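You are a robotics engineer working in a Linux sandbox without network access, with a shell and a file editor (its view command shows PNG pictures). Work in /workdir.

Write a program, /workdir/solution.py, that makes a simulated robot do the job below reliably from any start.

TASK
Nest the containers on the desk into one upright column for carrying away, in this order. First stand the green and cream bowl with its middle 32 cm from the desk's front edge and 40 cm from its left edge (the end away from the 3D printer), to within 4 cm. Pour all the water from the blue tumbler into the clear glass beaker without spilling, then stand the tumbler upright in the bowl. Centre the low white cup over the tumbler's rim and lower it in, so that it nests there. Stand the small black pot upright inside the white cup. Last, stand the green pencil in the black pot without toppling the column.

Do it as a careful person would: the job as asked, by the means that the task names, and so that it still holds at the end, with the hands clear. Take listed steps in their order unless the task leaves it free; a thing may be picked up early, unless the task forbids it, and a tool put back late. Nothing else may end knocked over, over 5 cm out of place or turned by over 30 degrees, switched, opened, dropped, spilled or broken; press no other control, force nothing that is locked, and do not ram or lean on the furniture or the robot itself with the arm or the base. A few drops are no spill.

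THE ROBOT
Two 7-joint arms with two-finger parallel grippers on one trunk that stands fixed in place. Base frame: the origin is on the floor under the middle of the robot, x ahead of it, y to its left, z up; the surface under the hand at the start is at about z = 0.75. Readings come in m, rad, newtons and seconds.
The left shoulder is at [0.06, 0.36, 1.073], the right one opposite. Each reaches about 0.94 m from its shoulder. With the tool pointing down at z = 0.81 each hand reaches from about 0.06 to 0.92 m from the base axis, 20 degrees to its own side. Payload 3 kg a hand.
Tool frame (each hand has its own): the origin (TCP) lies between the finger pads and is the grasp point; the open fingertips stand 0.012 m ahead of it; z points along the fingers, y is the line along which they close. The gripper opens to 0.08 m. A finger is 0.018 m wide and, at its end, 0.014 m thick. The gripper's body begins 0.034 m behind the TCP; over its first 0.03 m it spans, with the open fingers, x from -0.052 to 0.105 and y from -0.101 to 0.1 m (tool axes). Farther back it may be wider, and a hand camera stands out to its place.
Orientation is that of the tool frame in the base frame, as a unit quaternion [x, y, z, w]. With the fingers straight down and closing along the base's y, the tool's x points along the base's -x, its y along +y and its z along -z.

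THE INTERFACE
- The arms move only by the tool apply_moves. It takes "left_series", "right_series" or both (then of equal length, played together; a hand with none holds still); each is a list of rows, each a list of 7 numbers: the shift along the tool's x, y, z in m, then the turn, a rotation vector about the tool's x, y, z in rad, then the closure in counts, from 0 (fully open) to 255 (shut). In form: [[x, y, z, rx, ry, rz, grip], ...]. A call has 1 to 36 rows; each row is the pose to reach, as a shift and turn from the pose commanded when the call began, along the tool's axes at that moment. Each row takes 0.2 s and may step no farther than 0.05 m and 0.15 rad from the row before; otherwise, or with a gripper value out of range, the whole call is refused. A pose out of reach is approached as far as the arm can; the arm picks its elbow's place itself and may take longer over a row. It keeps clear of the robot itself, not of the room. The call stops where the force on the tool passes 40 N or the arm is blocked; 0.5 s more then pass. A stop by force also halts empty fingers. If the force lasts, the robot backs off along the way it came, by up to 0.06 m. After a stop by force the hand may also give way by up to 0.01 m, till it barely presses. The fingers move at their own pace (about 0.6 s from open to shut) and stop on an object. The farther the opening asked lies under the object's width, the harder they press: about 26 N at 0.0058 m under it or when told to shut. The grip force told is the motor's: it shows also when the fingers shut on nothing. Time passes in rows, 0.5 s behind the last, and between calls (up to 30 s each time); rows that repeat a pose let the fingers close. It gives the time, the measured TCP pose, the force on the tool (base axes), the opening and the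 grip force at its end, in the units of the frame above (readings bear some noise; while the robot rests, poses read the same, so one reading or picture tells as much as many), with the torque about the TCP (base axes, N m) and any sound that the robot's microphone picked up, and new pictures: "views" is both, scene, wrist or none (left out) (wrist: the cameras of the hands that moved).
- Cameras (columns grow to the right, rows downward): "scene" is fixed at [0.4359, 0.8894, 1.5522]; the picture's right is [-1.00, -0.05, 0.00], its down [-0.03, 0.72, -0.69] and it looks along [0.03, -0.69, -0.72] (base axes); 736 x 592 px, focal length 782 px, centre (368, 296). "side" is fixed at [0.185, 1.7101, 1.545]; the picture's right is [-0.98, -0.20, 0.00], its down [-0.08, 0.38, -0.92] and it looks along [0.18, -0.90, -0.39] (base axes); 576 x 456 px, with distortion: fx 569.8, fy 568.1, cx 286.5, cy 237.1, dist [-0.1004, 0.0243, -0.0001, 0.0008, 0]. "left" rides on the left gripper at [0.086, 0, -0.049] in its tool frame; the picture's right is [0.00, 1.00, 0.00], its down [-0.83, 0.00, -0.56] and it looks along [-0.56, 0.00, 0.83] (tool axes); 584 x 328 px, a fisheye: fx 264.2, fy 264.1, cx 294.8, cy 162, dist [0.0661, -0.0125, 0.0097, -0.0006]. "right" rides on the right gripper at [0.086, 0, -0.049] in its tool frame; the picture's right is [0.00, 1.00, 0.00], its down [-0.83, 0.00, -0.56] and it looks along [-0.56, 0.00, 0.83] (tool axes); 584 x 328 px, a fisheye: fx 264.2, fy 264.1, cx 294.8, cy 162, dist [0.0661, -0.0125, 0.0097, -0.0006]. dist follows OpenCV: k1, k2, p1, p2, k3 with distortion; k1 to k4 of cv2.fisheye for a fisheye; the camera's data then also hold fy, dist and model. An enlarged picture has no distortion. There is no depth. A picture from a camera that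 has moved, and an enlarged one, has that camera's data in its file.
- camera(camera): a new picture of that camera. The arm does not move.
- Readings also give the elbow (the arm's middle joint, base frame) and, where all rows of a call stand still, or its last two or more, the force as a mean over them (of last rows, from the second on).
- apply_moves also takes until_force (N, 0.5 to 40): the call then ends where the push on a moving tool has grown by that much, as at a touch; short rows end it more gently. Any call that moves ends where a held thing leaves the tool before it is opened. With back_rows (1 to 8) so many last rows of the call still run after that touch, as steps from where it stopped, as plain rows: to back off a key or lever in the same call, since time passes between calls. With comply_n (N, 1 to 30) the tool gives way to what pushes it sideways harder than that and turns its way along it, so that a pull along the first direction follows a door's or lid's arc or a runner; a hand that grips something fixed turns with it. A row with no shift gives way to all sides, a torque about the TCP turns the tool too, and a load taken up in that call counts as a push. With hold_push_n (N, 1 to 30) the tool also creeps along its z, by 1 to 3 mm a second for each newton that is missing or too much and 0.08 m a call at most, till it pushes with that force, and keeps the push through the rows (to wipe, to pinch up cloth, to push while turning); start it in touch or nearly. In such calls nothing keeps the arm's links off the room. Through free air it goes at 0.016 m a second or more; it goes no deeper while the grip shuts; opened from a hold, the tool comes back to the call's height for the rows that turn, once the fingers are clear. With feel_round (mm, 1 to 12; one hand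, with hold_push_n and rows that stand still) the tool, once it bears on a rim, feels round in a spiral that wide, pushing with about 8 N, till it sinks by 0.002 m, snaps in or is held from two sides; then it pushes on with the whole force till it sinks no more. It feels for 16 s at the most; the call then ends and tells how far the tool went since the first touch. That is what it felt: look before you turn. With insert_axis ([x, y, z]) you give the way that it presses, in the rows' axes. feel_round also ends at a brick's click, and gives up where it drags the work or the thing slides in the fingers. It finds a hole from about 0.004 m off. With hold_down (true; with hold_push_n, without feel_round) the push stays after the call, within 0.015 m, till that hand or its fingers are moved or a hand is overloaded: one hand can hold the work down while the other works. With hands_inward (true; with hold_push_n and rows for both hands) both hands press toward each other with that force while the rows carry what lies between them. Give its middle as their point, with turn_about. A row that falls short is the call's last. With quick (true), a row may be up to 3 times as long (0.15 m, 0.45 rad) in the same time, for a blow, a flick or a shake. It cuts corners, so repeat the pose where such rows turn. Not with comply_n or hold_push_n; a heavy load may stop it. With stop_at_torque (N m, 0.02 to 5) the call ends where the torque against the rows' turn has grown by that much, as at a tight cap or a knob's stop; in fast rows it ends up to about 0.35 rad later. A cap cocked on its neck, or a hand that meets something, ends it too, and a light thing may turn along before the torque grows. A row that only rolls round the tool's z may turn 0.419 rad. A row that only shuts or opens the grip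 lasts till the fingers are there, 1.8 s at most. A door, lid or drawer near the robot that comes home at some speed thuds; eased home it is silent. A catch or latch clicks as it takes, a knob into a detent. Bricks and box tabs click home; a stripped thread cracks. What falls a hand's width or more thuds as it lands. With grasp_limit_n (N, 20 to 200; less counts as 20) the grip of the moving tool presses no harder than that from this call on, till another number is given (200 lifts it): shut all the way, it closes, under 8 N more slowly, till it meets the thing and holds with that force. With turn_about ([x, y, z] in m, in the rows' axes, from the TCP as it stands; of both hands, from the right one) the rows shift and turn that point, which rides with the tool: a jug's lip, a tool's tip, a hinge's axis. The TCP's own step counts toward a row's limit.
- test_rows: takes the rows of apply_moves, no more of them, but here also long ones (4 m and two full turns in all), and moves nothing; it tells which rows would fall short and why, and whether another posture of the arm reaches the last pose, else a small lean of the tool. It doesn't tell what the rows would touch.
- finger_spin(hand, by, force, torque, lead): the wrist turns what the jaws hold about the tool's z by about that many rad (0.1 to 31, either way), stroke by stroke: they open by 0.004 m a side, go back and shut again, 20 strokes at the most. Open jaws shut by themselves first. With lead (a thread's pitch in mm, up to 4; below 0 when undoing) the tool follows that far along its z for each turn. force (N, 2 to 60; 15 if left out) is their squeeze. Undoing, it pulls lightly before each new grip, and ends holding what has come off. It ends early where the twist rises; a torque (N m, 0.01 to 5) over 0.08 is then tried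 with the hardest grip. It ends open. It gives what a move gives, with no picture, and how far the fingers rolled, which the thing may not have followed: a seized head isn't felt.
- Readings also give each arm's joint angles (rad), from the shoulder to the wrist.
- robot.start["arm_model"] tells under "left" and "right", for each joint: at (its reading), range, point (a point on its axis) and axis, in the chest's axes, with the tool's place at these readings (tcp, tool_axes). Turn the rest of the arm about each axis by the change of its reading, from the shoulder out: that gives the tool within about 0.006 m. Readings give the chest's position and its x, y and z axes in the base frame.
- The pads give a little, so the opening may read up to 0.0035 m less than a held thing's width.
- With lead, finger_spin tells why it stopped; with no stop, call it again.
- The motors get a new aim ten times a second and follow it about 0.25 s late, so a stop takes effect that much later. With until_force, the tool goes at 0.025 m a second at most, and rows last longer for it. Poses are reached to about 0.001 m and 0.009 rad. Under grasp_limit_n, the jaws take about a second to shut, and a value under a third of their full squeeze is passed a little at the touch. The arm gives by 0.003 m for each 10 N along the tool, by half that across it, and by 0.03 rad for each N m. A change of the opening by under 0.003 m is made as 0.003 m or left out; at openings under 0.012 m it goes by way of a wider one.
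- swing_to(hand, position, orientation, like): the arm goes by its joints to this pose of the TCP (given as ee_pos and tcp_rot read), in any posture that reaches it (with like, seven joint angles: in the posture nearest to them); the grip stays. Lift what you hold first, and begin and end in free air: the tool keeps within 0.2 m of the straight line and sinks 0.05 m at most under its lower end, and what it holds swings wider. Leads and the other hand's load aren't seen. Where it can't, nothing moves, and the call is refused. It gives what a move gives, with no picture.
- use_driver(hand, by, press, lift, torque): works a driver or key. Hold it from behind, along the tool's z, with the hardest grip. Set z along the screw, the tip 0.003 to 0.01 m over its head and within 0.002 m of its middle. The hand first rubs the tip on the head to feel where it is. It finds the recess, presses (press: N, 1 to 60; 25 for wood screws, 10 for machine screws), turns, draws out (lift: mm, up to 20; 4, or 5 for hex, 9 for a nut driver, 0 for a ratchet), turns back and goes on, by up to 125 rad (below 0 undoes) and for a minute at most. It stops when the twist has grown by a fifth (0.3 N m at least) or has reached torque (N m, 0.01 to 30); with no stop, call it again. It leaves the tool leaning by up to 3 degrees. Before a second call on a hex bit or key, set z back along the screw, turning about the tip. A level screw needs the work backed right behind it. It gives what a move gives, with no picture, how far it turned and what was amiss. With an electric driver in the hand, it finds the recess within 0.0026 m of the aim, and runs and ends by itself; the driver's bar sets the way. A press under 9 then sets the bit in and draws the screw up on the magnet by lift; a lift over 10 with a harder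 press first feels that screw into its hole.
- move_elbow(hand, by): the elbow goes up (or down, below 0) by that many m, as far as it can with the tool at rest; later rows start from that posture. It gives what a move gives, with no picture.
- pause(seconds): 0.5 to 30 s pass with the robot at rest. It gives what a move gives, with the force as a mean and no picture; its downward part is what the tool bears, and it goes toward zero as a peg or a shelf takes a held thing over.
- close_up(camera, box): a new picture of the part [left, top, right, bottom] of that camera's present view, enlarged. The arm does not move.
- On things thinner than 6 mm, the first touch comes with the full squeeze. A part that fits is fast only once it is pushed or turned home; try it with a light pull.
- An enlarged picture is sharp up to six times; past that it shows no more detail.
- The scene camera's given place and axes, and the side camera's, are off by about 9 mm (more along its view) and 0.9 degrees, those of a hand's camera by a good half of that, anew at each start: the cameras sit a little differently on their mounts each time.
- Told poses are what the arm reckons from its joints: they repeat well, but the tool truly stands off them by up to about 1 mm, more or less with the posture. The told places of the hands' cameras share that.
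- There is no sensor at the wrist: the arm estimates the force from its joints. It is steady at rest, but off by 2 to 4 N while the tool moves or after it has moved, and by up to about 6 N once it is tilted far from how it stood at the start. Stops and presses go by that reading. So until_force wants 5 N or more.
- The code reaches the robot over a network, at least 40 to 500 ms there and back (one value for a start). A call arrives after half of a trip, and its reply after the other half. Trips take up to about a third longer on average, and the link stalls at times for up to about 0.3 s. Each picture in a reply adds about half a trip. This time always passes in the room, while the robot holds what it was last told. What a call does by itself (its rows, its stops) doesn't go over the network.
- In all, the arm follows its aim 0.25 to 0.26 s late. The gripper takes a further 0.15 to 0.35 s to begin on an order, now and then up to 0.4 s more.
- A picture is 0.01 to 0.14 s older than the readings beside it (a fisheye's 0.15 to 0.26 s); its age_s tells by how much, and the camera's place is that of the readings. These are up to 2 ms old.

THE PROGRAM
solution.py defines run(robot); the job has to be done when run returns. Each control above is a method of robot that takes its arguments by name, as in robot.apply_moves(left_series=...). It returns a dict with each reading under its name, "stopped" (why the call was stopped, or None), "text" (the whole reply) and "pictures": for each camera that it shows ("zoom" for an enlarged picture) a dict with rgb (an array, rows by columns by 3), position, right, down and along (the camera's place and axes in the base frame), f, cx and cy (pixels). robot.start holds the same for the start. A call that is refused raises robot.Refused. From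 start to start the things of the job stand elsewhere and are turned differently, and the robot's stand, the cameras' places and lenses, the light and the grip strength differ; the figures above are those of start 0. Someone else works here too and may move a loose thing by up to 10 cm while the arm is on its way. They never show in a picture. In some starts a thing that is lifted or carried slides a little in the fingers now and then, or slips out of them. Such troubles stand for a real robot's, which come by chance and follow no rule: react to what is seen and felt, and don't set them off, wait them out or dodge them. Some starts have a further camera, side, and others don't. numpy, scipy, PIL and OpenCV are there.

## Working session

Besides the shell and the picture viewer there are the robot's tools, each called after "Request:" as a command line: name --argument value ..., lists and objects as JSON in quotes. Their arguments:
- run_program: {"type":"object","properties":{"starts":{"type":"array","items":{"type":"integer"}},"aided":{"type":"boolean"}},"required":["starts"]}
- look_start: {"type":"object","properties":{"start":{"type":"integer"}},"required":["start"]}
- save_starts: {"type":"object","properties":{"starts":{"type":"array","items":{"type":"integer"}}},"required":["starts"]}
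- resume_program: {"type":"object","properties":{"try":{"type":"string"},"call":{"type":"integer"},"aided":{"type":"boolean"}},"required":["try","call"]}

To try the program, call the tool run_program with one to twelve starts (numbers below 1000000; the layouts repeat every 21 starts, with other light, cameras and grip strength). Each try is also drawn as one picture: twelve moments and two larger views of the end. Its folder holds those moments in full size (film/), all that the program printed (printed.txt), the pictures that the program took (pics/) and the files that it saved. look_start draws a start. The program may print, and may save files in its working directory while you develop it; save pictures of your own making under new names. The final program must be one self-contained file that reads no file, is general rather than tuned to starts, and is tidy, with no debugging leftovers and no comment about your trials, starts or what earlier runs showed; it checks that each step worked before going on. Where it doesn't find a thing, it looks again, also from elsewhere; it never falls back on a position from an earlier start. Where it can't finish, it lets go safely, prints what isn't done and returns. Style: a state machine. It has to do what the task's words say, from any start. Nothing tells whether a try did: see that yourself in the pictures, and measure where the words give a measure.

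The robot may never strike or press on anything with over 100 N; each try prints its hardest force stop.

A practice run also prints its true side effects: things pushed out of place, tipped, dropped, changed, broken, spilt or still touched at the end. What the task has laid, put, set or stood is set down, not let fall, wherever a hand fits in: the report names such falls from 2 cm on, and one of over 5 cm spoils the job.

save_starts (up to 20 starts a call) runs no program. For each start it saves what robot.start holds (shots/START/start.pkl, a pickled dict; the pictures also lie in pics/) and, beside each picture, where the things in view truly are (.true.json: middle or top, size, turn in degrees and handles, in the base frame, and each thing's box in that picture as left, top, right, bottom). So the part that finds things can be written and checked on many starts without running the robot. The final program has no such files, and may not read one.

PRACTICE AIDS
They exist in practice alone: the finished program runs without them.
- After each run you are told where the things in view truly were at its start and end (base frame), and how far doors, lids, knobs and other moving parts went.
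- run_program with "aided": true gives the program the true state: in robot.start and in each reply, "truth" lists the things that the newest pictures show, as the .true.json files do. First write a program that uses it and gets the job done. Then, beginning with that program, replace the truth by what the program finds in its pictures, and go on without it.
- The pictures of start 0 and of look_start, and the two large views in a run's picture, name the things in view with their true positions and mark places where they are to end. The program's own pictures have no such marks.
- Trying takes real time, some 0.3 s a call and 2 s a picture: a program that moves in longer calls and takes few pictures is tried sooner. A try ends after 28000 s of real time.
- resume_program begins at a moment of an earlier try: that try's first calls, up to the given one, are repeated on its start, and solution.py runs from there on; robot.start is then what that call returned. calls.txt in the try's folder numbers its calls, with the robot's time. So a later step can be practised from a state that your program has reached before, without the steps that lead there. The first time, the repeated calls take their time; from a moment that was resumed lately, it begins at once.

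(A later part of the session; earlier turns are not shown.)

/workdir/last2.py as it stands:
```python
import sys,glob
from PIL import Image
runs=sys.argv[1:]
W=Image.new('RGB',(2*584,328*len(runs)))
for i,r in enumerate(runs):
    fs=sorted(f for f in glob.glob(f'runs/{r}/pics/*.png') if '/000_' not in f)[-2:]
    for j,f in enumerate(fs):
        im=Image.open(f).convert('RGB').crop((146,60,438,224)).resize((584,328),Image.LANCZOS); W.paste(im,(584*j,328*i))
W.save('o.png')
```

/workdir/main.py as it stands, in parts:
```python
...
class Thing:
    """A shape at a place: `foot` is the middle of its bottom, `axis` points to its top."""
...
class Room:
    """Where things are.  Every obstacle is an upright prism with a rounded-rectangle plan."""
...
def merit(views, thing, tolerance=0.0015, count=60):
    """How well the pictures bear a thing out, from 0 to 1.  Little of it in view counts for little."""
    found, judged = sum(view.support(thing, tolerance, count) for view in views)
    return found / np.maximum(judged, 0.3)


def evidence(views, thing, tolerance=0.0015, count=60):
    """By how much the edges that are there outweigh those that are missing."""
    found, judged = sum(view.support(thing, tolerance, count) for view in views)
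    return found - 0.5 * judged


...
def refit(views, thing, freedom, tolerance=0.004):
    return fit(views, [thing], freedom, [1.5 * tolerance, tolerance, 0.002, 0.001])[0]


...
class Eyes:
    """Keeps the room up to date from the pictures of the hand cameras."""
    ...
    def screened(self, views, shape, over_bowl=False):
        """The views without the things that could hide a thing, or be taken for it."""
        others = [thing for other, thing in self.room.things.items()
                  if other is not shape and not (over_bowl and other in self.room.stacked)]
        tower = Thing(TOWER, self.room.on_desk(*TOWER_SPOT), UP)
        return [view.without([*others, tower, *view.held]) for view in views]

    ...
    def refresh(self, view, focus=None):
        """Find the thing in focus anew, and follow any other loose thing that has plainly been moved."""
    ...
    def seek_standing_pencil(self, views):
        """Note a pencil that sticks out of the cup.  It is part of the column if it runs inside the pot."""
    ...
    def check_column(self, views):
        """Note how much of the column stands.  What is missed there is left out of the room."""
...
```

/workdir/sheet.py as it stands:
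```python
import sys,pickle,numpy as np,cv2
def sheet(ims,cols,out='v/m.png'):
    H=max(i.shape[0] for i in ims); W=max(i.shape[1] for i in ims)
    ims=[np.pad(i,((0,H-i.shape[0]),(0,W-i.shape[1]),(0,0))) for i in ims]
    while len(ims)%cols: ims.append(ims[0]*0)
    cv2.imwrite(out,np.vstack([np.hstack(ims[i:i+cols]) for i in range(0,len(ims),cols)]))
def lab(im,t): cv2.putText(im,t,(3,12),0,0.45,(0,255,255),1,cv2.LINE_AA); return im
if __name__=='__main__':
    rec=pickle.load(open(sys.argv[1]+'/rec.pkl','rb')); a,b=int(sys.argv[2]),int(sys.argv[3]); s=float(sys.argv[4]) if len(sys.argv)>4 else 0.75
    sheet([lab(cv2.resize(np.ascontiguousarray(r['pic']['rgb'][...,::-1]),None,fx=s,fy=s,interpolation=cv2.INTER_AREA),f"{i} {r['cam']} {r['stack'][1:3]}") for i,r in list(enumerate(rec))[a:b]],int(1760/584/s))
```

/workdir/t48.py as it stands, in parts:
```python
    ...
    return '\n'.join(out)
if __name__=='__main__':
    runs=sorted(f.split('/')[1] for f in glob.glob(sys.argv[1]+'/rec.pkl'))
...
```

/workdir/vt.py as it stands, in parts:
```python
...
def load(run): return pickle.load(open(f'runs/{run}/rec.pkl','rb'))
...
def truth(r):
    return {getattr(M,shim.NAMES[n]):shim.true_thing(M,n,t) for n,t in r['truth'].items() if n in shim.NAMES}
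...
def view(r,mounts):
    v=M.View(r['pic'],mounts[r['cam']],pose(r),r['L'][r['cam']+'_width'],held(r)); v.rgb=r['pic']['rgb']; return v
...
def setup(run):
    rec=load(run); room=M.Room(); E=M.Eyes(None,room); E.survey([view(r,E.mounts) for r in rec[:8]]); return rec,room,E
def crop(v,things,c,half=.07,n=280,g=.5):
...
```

Request:
run_program --starts '[409,413,401,407,408,418]' --aided true

```text
start 409: the program ran to its end; ended at 682 s after 309 calls; force stops 0; side effects: none; picture: runs/029_start409/film.png
truly, at the start (base frame, m): bowl middle [0.754, -0.069, 0.783], turned -120.0 degrees; black desk top top [0.6, 0.07, 0.75], turned -90.0 degrees; water tumbler middle [0.411, 0.025, 0.798], turned -89.0 degrees; lab beaker middle [0.664, 0.364, 0.797], turned -78.0 degrees; bowl top [0.754, -0.069, 0.754], turned -120.0 degrees; desiccant cup middle [0.545, -0.04, 0.773], turned -149.0 degrees; printed pot middle [0.346, 0.133, 0.779], turned -160.0 degrees; silica cup top [0.545, -0.04, 0.754], turned -149.0 degrees; pencil middle [0.527, -0.174, 0.754], turned -108.0 degrees; tool stand top [0.346, 0.133, 0.754], turned -160.0 degrees; print head lead middle [0.566, -0.359, 1.046]; gantry end stop middle [0.613, -0.324, 0.886], slid to -0.0 (shut 0.0, open 0.002); spray button middle [0.528, -0.24, 0.858], slid to -0.0 (shut 0.0, open 0.004); gantry lead middle [0.711, -0.319, 0.896]; filament middle [0.556, -0.524, 1.144]; nut bag middle [0.897, -0.124, 1.252], turned -90.0 degrees
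truly, at the end (base frame, m): bowl middle [0.623, 0.061, 0.783], turned -124.0 degrees; black desk top top [0.6, 0.07, 0.75], turned -90.0 degrees; water tumbler middle [0.624, 0.061, 0.802], turned -108.0 degrees; lab beaker middle [0.664, 0.364, 0.797], turned -78.0 degrees; bowl top [0.623, 0.061, 0.754], turned -124.0 degrees; desiccant cup middle [0.624, 0.062, 0.833], turned -151.0 degrees; printed pot middle [0.629, 0.065, 0.843], turned -153.0 degrees; silica cup top [0.624, 0.062, 0.814], turned -151.0 degrees; pencil middle [0.617, 0.071, 0.875], turned -28.0 degrees; tool stand top [0.629, 0.066, 0.818], turned -153.0 degrees; filament middle [0.556, -0.524, 1.144]; taped box flap middle [0.473, 0.787, 0.878], turned to 238.0 degrees (shut 0.0, open 255.0); home key middle [0.421, -0.677, 0.803], slid to -0.0 (shut 0.0, open 0.002); print key middle [0.439, -0.677, 0.811], slid to -0.0 (shut 0.0, open 0.002); file key middle [0.421, -0.709, 0.803], slid to -0.0 (shut 0.0, open 0.002); preheat key middle [0.439, -0.709, 0.811], slid to -0.0 (shut 0.0, open 0.002)
truly, parts that move: gantry end stop slides from 0 (shut) to 2 (open) mm: -0 at the start, -0 to -0 on the way, -0 at the end; spray button slides from 0 (shut) to 4 (open) mm: -0 at the start, -0 to -0 on the way, -0 at the end; home key slides from 0 (shut) to 2 (open) mm: -0 at the start, -0 to -0 on the way, -0 at the end; print key slides from 0 (shut) to 2 (open) mm: -0 at the start, -0 to -0 on the way, -0 at the end; file key slides from 0 (shut) to 2 (open) mm: -0 at the start, -0 to -0 on the way, -0 at the end; taped box flap turns from 0 (shut) to 255 (open) degrees: 238 at the start, 238 to 238 on the way, 238 at the end; preheat key slides from 0 (shut) to 2 (open) mm: -0 at the start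, -0 to -0 on the way, -0 at the end; head end stop slides from 0 (shut) to 2 (open) mm: -0 at the start, -0 to -0 on the way, -0 at the end
stacked 5

start 413: the program ran to its end; ended at 410 s after 191 calls; force stops 0; side effects: none; picture: runs/029_start413/film.png
truly, at the start (base frame, m): bowl middle [0.813, -0.104, 0.783], turned -173.0 degrees; black desk top top [0.7, 0.02, 0.75], turned -90.0 degrees; water tumbler middle [0.425, -0.05, 0.798], turned 86.0 degrees; lab beaker middle [0.76, 0.334, 0.797], turned 152.0 degrees; bowl top [0.813, -0.104, 0.754], turned -173.0 degrees; desiccant cup middle [0.727, -0.29, 0.773], turned -105.0 degrees; printed pot middle [0.493, -0.292, 0.779], turned -5.0 degrees; silica cup top [0.727, -0.29, 0.754], turned -105.0 degrees; pencil middle [0.627, -0.224, 0.754], turned -108.0 degrees; tool stand top [0.493, -0.292, 0.754], turned -5.0 degrees; print head lead middle [0.666, -0.409, 1.046]; filament middle [0.656, -0.574, 1.144]; head end stop middle [0.655, -0.431, 0.942], slid to -0.0 (shut 0.0, open 0.002); tape roll middle [0.991, 0.176, 1.262], turned -90.0 degrees; print head middle [0.638, -0.478, 0.925], slid to 0.0 (shut 0.0, open 0.17); spray button middle [0.628, -0.29, 0.858], slid to -0.0 (shut 0.0, open 0.004)
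truly, at the end (base frame, m): bowl middle [0.718, 0.003, 0.783], turned 173.0 degrees; black desk top top [0.7, 0.02, 0.75], turned -90.0 degrees; water tumbler middle [0.716, 0.003, 0.802], turned 43.0 degrees; lab beaker middle [0.76, 0.334, 0.797], turned 152.0 degrees; bowl top [0.718, 0.003, 0.754], turned 173.0 degrees; desiccant cup middle [0.716, 0.003, 0.833], turned -42.0 degrees; printed pot middle [0.717, 0.001, 0.843], turned 1.0 degrees; silica cup top [0.717, 0.003, 0.814], turned -42.0 degrees; pencil middle [0.729, 0.001, 0.875], turned -179.0 degrees; tool stand top [0.718, 0.001, 0.818], turned 1.0 degrees; filament middle [0.656, -0.574, 1.144]
truly, parts that move: head end stop slides from 0 (shut) to 2 (open) mm: -0 at the start, -0 to -0 on the way, -0 at the end; print head slides from 0 (shut) to 170 (open) mm: 0 at the start, 0 to 0 on the way, 0 at the end; spray button slides from 0 (shut) to 4 (open) mm: -0 at the start, -0 to -0 on the way, -0 at the end; gantry end stop slides from 0 (shut) to 2 (open) mm: -0 at the start, -0 to -0 on the way, -0 at the end; printer power switch turns from -12 (shut) to 12 (open) degrees: -12 at the start, -12 to -12 on the way, -12 at the end; right box flap turns from 0 (shut) to 255 (open) degrees: 246 at the start, 246 to 246 on the way, 246 at the end
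stacked 5

start 401: the program ran to its end; ended at 558 s after 266 calls; force stops 3, the hardest at 56 N; side effects: none; picture: runs/029_start401/film.png
truly, at the start (base frame, m): bowl middle [0.727, -0.036, 0.783], turned -82.0 degrees; black desk top top [0.6, 0.07, 0.75], turned -90.0 degrees; water tumbler middle [0.446, 0.091, 0.798], turned 107.0 degrees; lab beaker middle [0.785, 0.144, 0.797], turned -119.0 degrees; bowl top [0.727, -0.036, 0.754], turned -82.0 degrees; desiccant cup middle [0.548, -0.034, 0.773], turned -66.0 degrees; printed pot middle [0.474, 0.173, 0.779], turned -90.0 degrees; silica cup top [0.548, -0.034, 0.754], turned -66.0 degrees; pencil middle [0.527, -0.174, 0.754], turned -108.0 degrees; tool stand top [0.474, 0.173, 0.754], turned -90.0 degrees; print head lead middle [0.566, -0.359, 1.046]; parts bin middle [0.913, -0.112, 1.262], turned -90.0 degrees; parts bin middle [0.913, -0.005, 1.262], turned -90.0 degrees; spray button middle [0.528, -0.24, 0.858], slid to -0.0 (shut 0.0, open 0.004); gantry end stop middle [0.613, -0.324, 0.886], slid to -0.0 (shut 0.0, open 0.002); gantry lead middle [0.711, -0.319, 0.896]
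truly, at the end (base frame, m): bowl middle [0.624, 0.051, 0.783], turned -123.0 degrees; black desk top top [0.6, 0.07, 0.75], turned -90.0 degrees; water tumbler middle [0.619, 0.048, 0.802], turned 107.0 degrees; lab beaker middle [0.785, 0.144, 0.797], turned -119.0 degrees; bowl top [0.624, 0.051, 0.754], turned -123.0 degrees; desiccant cup middle [0.619, 0.049, 0.821], turned -73.0 degrees; printed pot middle [0.616, 0.048, 0.831], turned -81.0 degrees; silica cup top [0.618, 0.049, 0.802], turned -73.0 degrees; pencil middle [0.607, 0.04, 0.863], turned 42.0 degrees; tool stand top [0.615, 0.049, 0.806], turned -81.0 degrees; filament middle [0.556, -0.524, 1.144]; taped box flap middle [0.473, 0.787, 0.878], turned to 238.0 degrees (shut 0.0, open 255.0); home key middle [0.421, -0.677, 0.803], slid to -0.0 (shut 0.0, open 0.002); print key middle [0.439, -0.677, 0.811], slid to -0.0 (shut 0.0, open 0.002); file key middle [0.421, -0.709, 0.803], slid to -0.0 (shut 0.0, open 0.002); preheat key middle [0.439, -0.709, 0.811], slid to -0.0 (shut 0.0, open 0.002)
truly, parts that move: spray button slides from 0 (shut) to 4 (open) mm: -0 at the start, -0 to -0 on the way, -0 at the end; gantry end stop slides from 0 (shut) to 2 (open) mm: -0 at the start, -0 to -0 on the way, -0 at the end; home key slides from 0 (shut) to 2 (open) mm: -0 at the start, -0 to -0 on the way, -0 at the end; print key slides from 0 (shut) to 2 (open) mm: -0 at the start, -0 to -0 on the way, -0 at the end; file key slides from 0 (shut) to 2 (open) mm: -0 at the start, -0 to -0 on the way, -0 at the end; taped box flap turns from 0 (shut) to 255 (open) degrees: 238 at the start, 238 to 238 on the way, 238 at the end; preheat key slides from 0 (shut) to 2 (open) mm: -0 at the start,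 -0 to -0 on the way, -0 at the end; head end stop slides from 0 (shut) to 2 (open) mm: -0 at the start, -0 to -0 on the way, -0 at the end
stacked 5

start 407: the program ran to its end; ended at 378 s after 186 calls; force stops 0; side effects: none; picture: runs/029_start407/film.png
truly, at the start (base frame, m): bowl middle [0.827, -0.093, 0.783], turned 25.0 degrees; black desk top top [0.7, 0.12, 0.75], turned -90.0 degrees; water tumbler middle [0.513, 0.314, 0.798], turned 15.0 degrees; lab beaker middle [0.77, 0.449, 0.797], turned 128.0 degrees; bowl top [0.827, -0.093, 0.754], turned 25.0 degrees; desiccant cup middle [0.636, 0.207, 0.773], turned -82.0 degrees; printed pot middle [0.508, 0.205, 0.779], turned 97.0 degrees; silica cup top [0.636, 0.207, 0.754], turned -82.0 degrees; pencil middle [0.627, -0.124, 0.754], turned -108.0 degrees; tool stand top [0.508, 0.205, 0.754], turned 97.0 degrees; print head lead middle [0.666, -0.309, 1.046]; spray button middle [0.628, -0.19, 0.858], slid to -0.0 (shut 0.0, open 0.004); gantry end stop middle [0.713, -0.274, 0.886], slid to -0.0 (shut 0.0, open 0.002); spray bottle middle [0.628, -0.19, 0.798], turned -142.0 degrees; print head middle [0.638, -0.378, 0.925], slid to 0.0 (shut 0.0, open 0.17); sticky note middle [0.462, -0.084, 0.754], its own corners [[0.421, -0.05, 0.753], [0.427, -0.125, 0.753], [0.502, -0.119, 0.754], [0.496, -0.044, 0.754]], 100% lying open
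truly, at the end (base frame, m): bowl middle [0.717, 0.104, 0.783], turned 59.0 degrees; black desk top top [0.7, 0.12, 0.75], turned -90.0 degrees; water tumbler middle [0.717, 0.105, 0.802], turned -29.0 degrees; lab beaker middle [0.77, 0.449, 0.797], turned 128.0 degrees; bowl top [0.717, 0.104, 0.754], turned 59.0 degrees; desiccant cup middle [0.717, 0.104, 0.825], turned -81.0 degrees; printed pot middle [0.718, 0.104, 0.835], turned 97.0 degrees; silica cup top [0.717, 0.103, 0.806], turned -81.0 degrees; pencil middle [0.708, 0.097, 0.869], turned 43.0 degrees; tool stand top [0.718, 0.103, 0.81], turned 97.0 degrees; filament middle [0.656, -0.474, 1.144]
truly, parts that move: spray button slides from 0 (shut) to 4 (open) mm: -0 at the start, -0 to -0 on the way, -0 at the end; gantry end stop slides from 0 (shut) to 2 (open) mm: -0 at the start, -0 to -0 on the way, -0 at the end; print head slides from 0 (shut) to 170 (open) mm: 0 at the start, 0 to 0 on the way, 0 at the end; head end stop slides from 0 (shut) to 2 (open) mm: -0 at the start, -0 to -0 on the way, -0 at the end; printer power switch turns from -12 (shut) to 12 (open) degrees: -12 at the start, -12 to -12 on the way, -12 at the end; right box flap turns from 0 (shut) to 255 (open) degrees: 246 at the start, 246 to 246 on the way, 246 at the end
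stacked 5

start 408: the program ran to its end; ended at 288 s after 143 calls; force stops 0; side effects: none; picture: runs/029_start408/film.png
truly, at the start (base frame, m): bowl middle [0.798, 0.058, 0.783], turned -149.0 degrees; black desk top top [0.7, 0.12, 0.75], turned -90.0 degrees; water tumbler middle [0.506, 0.285, 0.798], turned 118.0 degrees; lab beaker middle [0.751, 0.39, 0.797], turned 119.0 degrees; bowl top [0.798, 0.058, 0.754], turned -149.0 degrees; desiccant cup middle [0.533, 0.006, 0.773], turned 110.0 degrees; printed pot middle [0.438, 0.192, 0.779], turned 80.0 degrees; silica cup top [0.533, 0.006, 0.754], turned 110.0 degrees; pencil middle [0.627, -0.124, 0.754], turned -108.0 degrees; tool stand top [0.438, 0.192, 0.754], turned 80.0 degrees; print head lead middle [0.666, -0.309, 1.046]; spray button middle [0.628, -0.19, 0.858], slid to -0.0 (shut 0.0, open 0.004); gantry end stop middle [0.713, -0.274, 0.886], slid to -0.0 (shut 0.0, open 0.002); spray bottle middle [0.628, -0.19, 0.798], turned -142.0 degrees; print head middle [0.638, -0.378, 0.925], slid to 0.0 (shut 0.0, open 0.17); gantry lead middle [0.811, -0.268, 0.896]
truly, at the end (base frame, m): bowl middle [0.722, 0.1, 0.783], turned -161.0 degrees; black desk top top [0.7, 0.12, 0.75], turned -90.0 degrees; water tumbler middle [0.722, 0.1, 0.802], turned 89.0 degrees; lab beaker middle [0.751, 0.39, 0.797], turned 119.0 degrees; bowl top [0.722, 0.1, 0.754], turned -161.0 degrees; desiccant cup middle [0.722, 0.1, 0.825], turned 114.0 degrees; printed pot middle [0.724, 0.102, 0.836], turned 69.0 degrees; silica cup top [0.722, 0.1, 0.807], turned 114.0 degrees; pencil middle [0.702, 0.111, 0.87], turned -75.0 degrees; tool stand top [0.724, 0.102, 0.811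], turned 69.0 degrees; filament middle [0.656, -0.474, 1.144]
truly, parts that move: spray button slides from 0 (shut) to 4 (open) mm: -0 at the start, -0 to -0 on the way, -0 at the end; gantry end stop slides from 0 (shut) to 2 (open) mm: -0 at the start, -0 to -0 on the way, -0 at the end; print head slides from 0 (shut) to 170 (open) mm: 0 at the start, 0 to 0 on the way, 0 at the end; head end stop slides from 0 (shut) to 2 (open) mm: -0 at the start, -0 to -0 on the way, -0 at the end; printer power switch turns from -12 (shut) to 12 (open) degrees: -12 at the start, -12 to -12 on the way, -12 at the end
stacked 5

start 418: the program ran to its end; ended at 433 s after 191 calls; force stops 0; side effects: none; picture: runs/029_start418/film.png
truly, at the start (base frame, m): bowl middle [0.845, -0.041, 0.783], turned 37.0 degrees; black desk top top [0.7, 0.02, 0.75], turned -90.0 degrees; water tumbler middle [0.489, 0.163, 0.798], turned -21.0 degrees; lab beaker middle [0.749, 0.347, 0.797], turned 142.0 degrees; bowl top [0.845, -0.041, 0.754], turned 37.0 degrees; desiccant cup middle [0.808, -0.219, 0.773], turned 100.0 degrees; printed pot middle [0.533, -0.215, 0.779], turned -175.0 degrees; silica cup top [0.808, -0.219, 0.754], turned 100.0 degrees; pencil middle [0.627, -0.224, 0.754], turned -108.0 degrees; tool stand top [0.533, -0.215, 0.754], turned -175.0 degrees; print head lead middle [0.665, -0.409, 1.046]; spray button middle [0.628, -0.29, 0.858], slid to -0.0 (shut 0.0, open 0.004); print head middle [0.638, -0.478, 0.925], slid to 0.0 (shut 0.0, open 0.17); filament middle [0.656, -0.574, 1.144]; gantry end stop middle [0.713, -0.374, 0.886], slid to -0.0 (shut 0.0, open 0.002); printer gantry middle [0.689, -0.508, 0.941],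 slid to -0.0 (shut 0.0, open 0.2)
truly, at the end (base frame, m): bowl middle [0.718, 0.0, 0.783], turned 36.0 degrees; black desk top top [0.7, 0.02, 0.75], turned -90.0 degrees; water tumbler middle [0.716, -0.001, 0.802], turned -67.0 degrees; lab beaker middle [0.749, 0.347, 0.797], turned 142.0 degrees; bowl top [0.718, 0.0, 0.754], turned 36.0 degrees; desiccant cup middle [0.716, -0.001, 0.833], turned 130.0 degrees; printed pot middle [0.72, 0.002, 0.843], turned 173.0 degrees; silica cup top [0.717, -0.002, 0.814], turned 130.0 degrees; pencil middle [0.716, 0.015, 0.876], turned -87.0 degrees; tool stand top [0.72, 0.001, 0.818], turned 173.0 degrees; filament middle [0.656, -0.574, 1.144]
truly, parts that move: spray button slides from 0 (shut) to 4 (open) mm: -0 at the start, -0 to -0 on the way, -0 at the end; print head slides from 0 (shut) to 170 (open) mm: 0 at the start, 0 to 0 on the way, 0 at the end; gantry end stop slides from 0 (shut) to 2 (open) mm: -0 at the start, -0 to -0 on the way, -0 at the end; printer gantry slides from 0 (shut) to 200 (open) mm: -0 at the start, -0 to -0 on the way, -0 at the end; right box flap turns from 0 (shut) to 255 (open) degrees: 246 at the start, 246 to 246 on the way, 246 at the end; printer power switch turns from -12 (shut) to 12 (open) degrees: -12 at the start, -12 to -12 on the way, -12 at the end
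stacked 5
```

```bash
cd /workdir && for n in 409 413 401 407 408 418; do echo == $n; grep -E "setback|SWING|MISAIM|swung|standing pencil|column stands|Not done|force passed|40 N|thud" runs/029_start$n/log.txt | cut -c1-110; done; python last2.py 029_start408 029_start401
```

```text
== 409
  setback: the tumbler slid in the fingers
  setback: the tumbler slid in the fingers
      MISAIM [-0.0169 -0.0164  0.    ]
      swung 0.0 305.8 305.6
      eyes standing pencil in=False m=0.77 off=25.5 lean=17 true tilt=105 | bow [-2,-1,-1] tum [-2,1,-1] bea [
  setback: the column is not seen whole
      swung 0.0 208.6 200.8
      eyes standing pencil in=False m=0.72 off=21.5 lean=42 true tilt=48 | bow [-2,-1,-1] tum [-3,1,-1] bea [-
  setback: the column is not seen whole
      swung 0.0 168.7 153.9
      eyes standing pencil in=True m=0.82 off=8.4 lean=29 true tilt=64 | bow [0,-1,-1] tum [-1,1,-1] bea [-2,-
The column stands.
== 413
      MISAIM [-0.0224  0.0072  0.    ]
      swung 0.8 56.0 56.5
  setback: the right arm has no clear way
      eyes standing pencil in=False m=0.84 off=18.1 lean=4 true tilt=90 | bow [0,-1,-1] tum [1,-1,-1] bea [-1,
      swung 0.0 212.7 181.6
      eyes standing pencil in=True m=0.92 off=5.0 lean=20 true tilt=103 | bow [-1,-1,-1] tum [2,-1,-1] bea [-1
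The column stands.
== 401
      MISAIM [ 0.023  -0.0048  0.    ]
      swung 0.7 289.7 288.0
      eyes standing pencil in=False m=0.91 off=27.5 lean=8 true tilt=90 | bow [1,0,-1] tum [0,1,-1] bea [1,-2,
  setback: the column is not seen whole
  setback: the pencil is no longer between the fingers
      swung 0.0 186.1 156.3
  setback: the pencil met something on the way down
  setback: the left arm stopped: stopped in row 16 (left hand): the force on the tool passed its limit at 47 N
  setback: the left arm stopped: stopped in row 10 (left hand): the force on the tool passed its limit at 56 N
  setback: the left arm stopped: stopped in row 11 (left hand): the force on the tool passed its limit at 44 N
  setback: the left arm stopped: stopped in row 14 (left hand): the held thing left the tool; the commanded po
      eyes standing pencil in=True m=0.66 off=11.6 lean=34 true tilt=96 | bow [0,0,-1] tum [5,4,-1] bea [0,-1,
      eyes standing pencil in=True m=0.67 off=9.6 lean=35 true tilt=96 | bow [-1,0,-1] tum [4,4,-1] bea [0,-1,
The column stands.
== 407
      MISAIM [0.006  0.0227 0.    ]
      swung 0.0 306.7 303.3
      eyes standing pencil in=False m=0.65 off=19.5 lean=12 true tilt=90 | bow [0,1,-1] tum [-1,2,-1] bea [0,1
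  setback: the column is not seen whole
      swung 0.0 213.8 179.5
      eyes standing pencil in=True m=0.72 off=2.9 lean=30 true tilt=76 | bow [0,1,-1] tum [-1,0,-1] bea [-1,1,
The column stands.
== 408
      MISAIM [-0.0203  0.0119  0.    ]
      swung 0.7 311.6 310.2
      eyes standing pencil in=True m=0.74 off=13.7 lean=14 true tilt=90 | bow [1,-1,-1] tum [1,-2,-1] bea [2,0
The column stands.
== 418
      MISAIM [-0.0234  0.0022  0.    ]
      swung 0.8 57.4 57.3
      eyes standing pencil in=False m=0.89 off=27.4 lean=35 true tilt=45 | bow [0,-1,-1] tum [2,0,-1] bea [2,0
  setback: the column is not seen whole
      swung 0.0 100.5 99.9
      eyes standing pencil in=True m=0.87 off=2.5 lean=26 true tilt=67 | bow [0,0,-1] tum [3,0,-1] bea [-1,1,0
The column stands.
```

View /workdir/o.png

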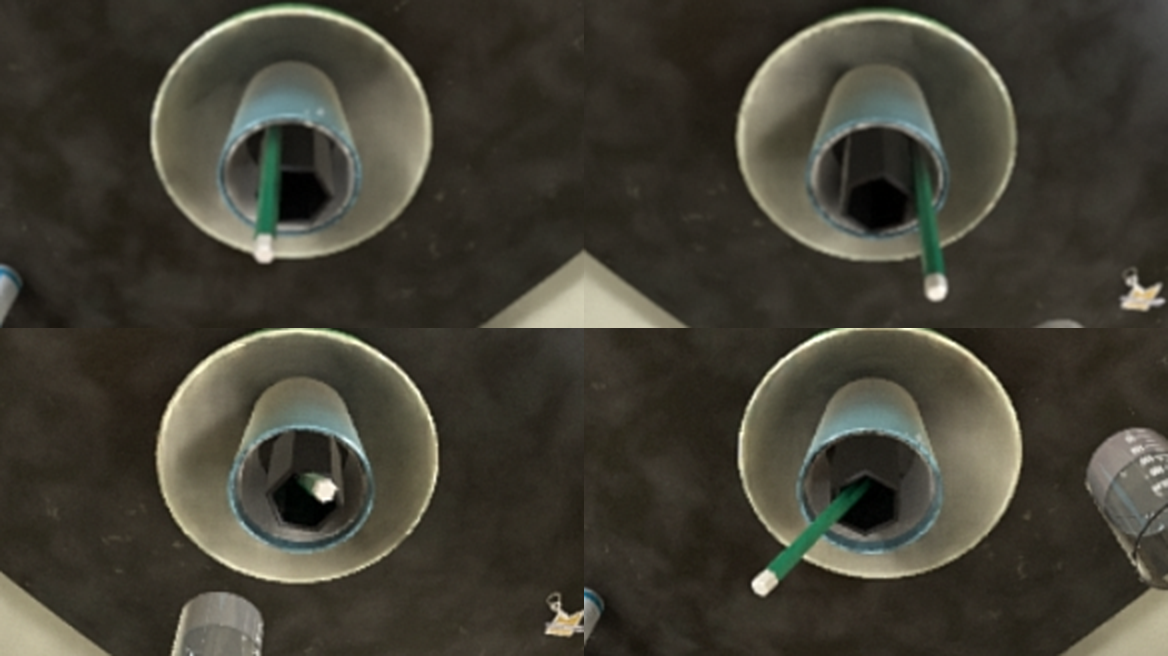

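```bash
cd /workdir && grep -n -A12 "met something" runs/029_start401/log.txt | cut -c1-170; cat > t49.py <<'E'
import vt,main as M,numpy as np,cv2,sys
from dataclasses import replace
rows=[]
for run in sys.argv[1:]:
    rec,room,E=vt.setup(run); g=[i for i,r in enumerate(rec) if 'inspect' in r['stack']][:2]
    views=[vt.view(rec[i],E.mounts) for i in g]; T=vt.truth(rec[g[-1]])
    room.things={M.BOWL:T[M.BOWL],M.BEAKER:T[M.BEAKER]}; room.stacked=[M.BOWL]
    for v in views: E.refresh(v,M.BOWL)
    E.check_column(views); p=replace(room.things[M.PENCIL],shape=M.PENCIL_OVER_POT); t=replace(T[M.PENCIL],shape=M.PENCIL_OVER_POT)
    sc=E.screened(views,M.PENCIL,True)
    print(run,p.foot,p.axis,M.merit(sc,p),M.evidence(sc,p),'true',t.foot,M.merit(sc,t),M.evidence(sc,t)); r=M.refit(sc,t,M.LEANING,.003); print('  refit',r.foot,r.axis,M.merit(sc,r),M.evidence(sc,r))
    rows.append(np.hstack([vt.crop(v,[x],t.middle+.02*M.UP,half=.04) for x in (p,r) for v in views]))
cv2.imwrite('o.png',np.vstack(rows))
E
python t49.py 029_start408 029_start407 029_start401
```

```text
249:  setback: the pencil met something on the way down
250-RECOVER
251-    #231 t=471.6 let_go<recover l n=0 p=[0.627, 0.052, 0.984] w=0.0073 ypr=[0.0, 6.0, 1.0] q=[0.4, 0.3, 0.2, 1.9, -0.1, 0.8, 0.6] heldErr=[-6.0, 0.0, -5.0] tilt=87
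252-    #232 t=475.7 set_down<let_go<recover l n=17 p=[0.667, 0.045, 0.895] w=0.0073 ypr=[0.0, 6.0, 1.0] q=[0.3, 0.8, 0.2, 1.4, -0.0, 1.2, 0.5] heldErr=[-3.0, 0.0, -5.0] 
253-      !! stopped in row 16 (left hand): the force on the tool passed its limit at 47 N (the readings are from after the stop); the commanded pose is now the measured 
254-      ** MOVED water tumbler [0.624, 0.051, 0.802] -> [0.629, 0.05, 0.801] tilt 0
255-      ** MOVED desiccant cup [0.623, 0.051, 0.825] -> [0.628, 0.05, 0.824] tilt 3
256-      ** MOVED printed pot [0.618, 0.052, 0.835] -> [0.623, 0.051, 0.835] tilt 3
257-  setback: the left arm stopped: stopped in row 16 (left hand): the force on the tool passed its limit at 47 N (the readings are from after the stop); the commanded p
258-RECOVER
259-    #233 t=477.4 let_go<recover l n=0 p=[0.667, 0.045, 0.895] w=0.0073 ypr=[0.0, -14.0, -0.0] q=[0.3, 0.8, 0.2, 1.4, 0.0, 1.2, 0.5] heldErr=[-3.0, 0.0, -5.0] tilt=93
260-    #234 t=480.3 set_down<let_go<recover l n=15 p=[0.666, 0.042, 0.947] w=0.007 ypr=[0.0, -15.0, -0.0] q=[0.3, 0.7, 0.2, 1.3, 0.0, 1.3, 0.5] heldErr=[1.0, 0.0, -5.0] 
261-      !! stopped in row 10 (left hand): the force on the tool passed its limit at 56 N (the readings are from after the stop); the commanded pose is now the measured 
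029_start408 [0.7122 0.0964 0.8098] [-0.1131  0.1751  0.978 ] 0.7207124453037976 0.44142489060759527 true [0.702  0.111  0.8065] 0.6613387878984213 0.32267757579684253
  refit [0.7061 0.1088 0.8062] [-0.0308  0.0296  0.9991] 0.6999125506728887 0.3998251013457774
029_start407 [0.7195 0.1204 0.8091] [0.041  0.0658 0.997 ] 0.6568138362467291 0.31362767249345813 true [0.724  0.126  0.8065] 0.6766326423734426 0.3532652847468851
  refit [0.7193 0.1231 0.8063] [0.0418 0.0341 0.9985] 0.6926897269984086 0.38537945399681717
029_start401 [0.6563 0.0358 0.8103] [-0.1068  0.1383  0.9846] 0.8252671554537103 0.5475330450137458 true [0.647  0.046  0.8065] 0.8130413908707467 0.4956488688786822
  refit [0.6479 0.0458 0.8064] [0.0001 0.007  1.    ] 0.7939351583520572 0.4555994954456887
```

View /workdir/o.png

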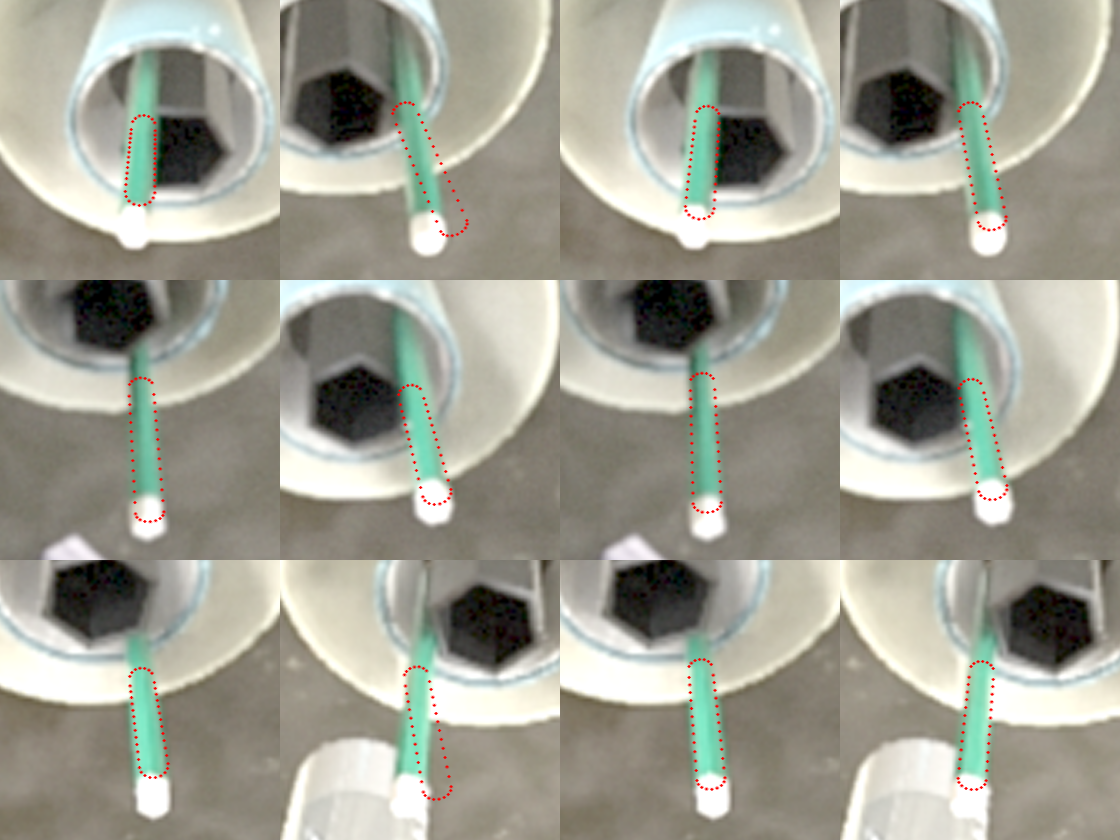

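```bash
cd /workdir && cat > t50.py <<'E'
import vt,main as M,numpy as np,glob,os,sys,pickle
from dataclasses import replace
from multiprocessing import Pool
def prep(run):
    rec,room,E=vt.setup(run); out=[]; groups=[]
    for i,r in enumerate(rec):
        if 'inspect' in r['stack']:
            if groups and groups[-1][-1]==i-1: groups[-1].append(i)
            else: groups.append([i])
    for g in groups:
        if len(g)<2: continue
        views=[vt.view(rec[i],E.mounts) for i in g]; T=vt.truth(rec[g[-1]])
        room.things={M.BOWL:T[M.BOWL],M.BEAKER:T[M.BEAKER]}; room.stacked=[M.BOWL]
        for v in views: E.refresh(v,M.BOWL)
        E.check_column(views); room.things.pop(M.PENCIL,None); room.stacked=room.stacked[:4]
        out.append(pickle.dumps((run,views,[(t.shape.name,t.foot,t.axis) for t in room.things.values()],room.corner,room.desk_axes,T[M.PENCIL].middle,T[M.POT].middle)))
    return out
SH={s.name:s for s in (*M.COLUMN,M.BEAKER,M.BOTTLE)}
def ev(a):
    blob,tone,seen=a; run,views,things,corner,axes,tp,tpot=pickle.loads(blob)
    room=M.Room(); room.corner,room.desk_axes=corner,axes; room.things={SH[n]:M.Thing(SH[n],f,x) for n,f,x in things}; room.stacked=list(M.COLUMN[:4]); E=M.Eyes(None,room)
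    M.PENCIL_OVER_POT=replace(M.PENCIL,tone=tone,seen=seen); E.seek_standing_pencil(views); p=room.things.get(M.PENCIL)
    to=np.linalg.norm((tp-tpot)[:2]); kind='in' if to<.017 else 'up' if to<.027 else 'out'
    if p is None: return run,kind,np.nan,np.nan,np.nan,0
    d=room.things[M.POT].foot+.75*.058*M.UP-p.foot; off=np.linalg.norm(d-d[2]/p.axis[2]*p.axis)
    d=tp-p.foot; err=np.linalg.norm(d-d@p.axis*p.axis)
    return run,kind,off*1e3,err*1e3,np.degrees(np.arccos(p.axis[2])),M.merit(E.screened(views,M.PENCIL,True),replace(p,shape=M.PENCIL_OVER_POT))
if __name__=='__main__':
    with Pool(4) as p:
        if not os.path.exists('t50.pkl'):
            runs=sorted(f.split('/')[1] for f in glob.glob('runs/02[789]*/rec.pkl')); pickle.dump(sum(p.map(prep,runs),[]),open('t50.pkl','wb'))
        B=pickle.load(open('t50.pkl','rb'))
        for tone,seen in eval(sys.argv[1]):
            R=p.map(ev,[(b,tone,seen) for b in B]); print(tone,seen)
            for k in('in','up','out'):
                a=np.array([r[2:] for r in R if r[1]==k]); print(f"   {k} n={len(a)} none={np.isnan(a[:,0]).sum()} off {np.nanmin(a[:,0]):.1f}..{np.nanmax(a[:,0]):.1f} err mean {np.nanmean(a[:,1]):.1f} max {np.nanmax(a[:,1]):.1f} lean {np.nanmin(a[:,2]):.0f}..{np.nanmax(a[:,2]):.0f} merit {a[:,3].min():.2f}..{np.median(a[:,3]):.2f}")
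E
OMP_NUM_THREADS=1 timeout 570 python t50.py '[((-3,6,-3),(.068,.116)),((-1.5,3,-1.5),(.068,.116)),((-1,2,-1),(.068,.116)),((-2,2,0),(.068,.116)),((-1.2,1.2,0),(.068,.116)),((-2,2,0),(.06,.116))]'
```

```text
(-3, 6, -3) (0.068, 0.116)
   in n=20 none=0 off 0.6..11.2 err mean 2.3 max 7.4 lean 20..34 merit 0.56..0.84
   up n=6 none=0 off 15.1..28.3 err mean 3.0 max 4.9 lean 0..12 merit 0.65..0.77
   out n=8 none=0 off 20.7..25.1 err mean 2.3 max 5.2 lean 17..47 merit 0.72..0.85
(-1.5, 3, -1.5) (0.068, 0.116)
   in n=20 none=4 off 1.6..10.2 err mean 2.3 max 7.9 lean 23..31 merit 0.00..0.62
   up n=6 none=2 off 17.6..29.2 err mean 3.1 max 3.9 lean 3..12 merit 0.00..0.52
   out n=8 none=4 off 22.7..24.5 err mean 1.6 max 3.3 lean 18..42 merit 0.00..0.24
(-1, 2, -1) (0.068, 0.116)
   in n=20 none=20 off nan..nan err mean nan max nan lean nan..nan merit 0.00..0.00
   up n=6 none=6 off nan..nan err mean nan max nan lean nan..nan merit 0.00..0.00
   out n=8 none=8 off nan..nan err mean nan max nan lean nan..nan merit 0.00..0.00
(-2, 2, 0) (0.068, 0.116)
   in n=20 none=4 off 0.4..14.7 err mean 2.4 max 5.9 lean 20..31 merit 0.00..0.68
   up n=6 none=0 off 15.2..25.0 err mean 3.2 max 4.2 lean 3..12 merit 0.48..0.59
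   out n=8 none=4 off 22.6..24.9 err mean 1.2 max 1.6 lean 17..41 merit 0.00..0.30
(-1.2, 1.2, 0) (0.068, 0.116)
   in n=20 none=20 off nan..nan err mean nan max nan lean nan..nan merit 0.00..0.00
   up n=6 none=6 off nan..nan err mean nan max nan lean nan..nan merit 0.00..0.00
   out n=8 none=8 off nan..nan err mean nan max nan lean nan..nan merit 0.00..0.00
(-2, 2, 0) (0.06, 0.116)
   in n=20 none=3 off 0.5..9.4 err mean 2.1 max 3.4 lean 21..31 merit 0.00..0.69
   up n=6 none=1 off 18.0..23.1 err mean 2.8 max 4.9 lean 2..5 merit 0.00..0.61
   out n=8 none=3 off 23.1..25.4 err mean 1.2 max 2.5 lean 17..41 merit 0.00..0.60/workdir/t50.py:36: RuntimeWarning: All-NaN slice encountered
  a=np.array([r[2:] for r in R if r[1]==k]); print(f"   {k} n={len(a)} none={np.isnan(a[:,0]).sum()} off {np.nanmin(a[:,0]):.1f}..{np.nanmax(a[:,0]):.1f} err mean {np.nanmean(a[:,1]):.1f} max {np.nanmax(a[:,1]):.1f} lean {np.nanmin(a[:,2]):.0f}..{np.nanmax(a[:,2]):.0f} merit {a[:,3].min():.2f}..{np.median(a[:,3]):.2f}")
/workdir/t50.py:36: RuntimeWarning: Mean of empty slice
  a=np.array([r[2:] for r in R if r[1]==k]); print(f"   {k} n={len(a)} none={np.isnan(a[:,0]).sum()} off {np.nanmin(a[:,0]):.1f}..{np.nanmax(a[:,0]):.1f} err mean {np.nanmean(a[:,1]):.1f} max {np.nanmax(a[:,1]):.1f} lean {np.nanmin(a[:,2]):.0f}..{np.nanmax(a[:,2]):.0f} merit {a[:,3].min():.2f}..{np.median(a[:,3]):.2f}")
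```

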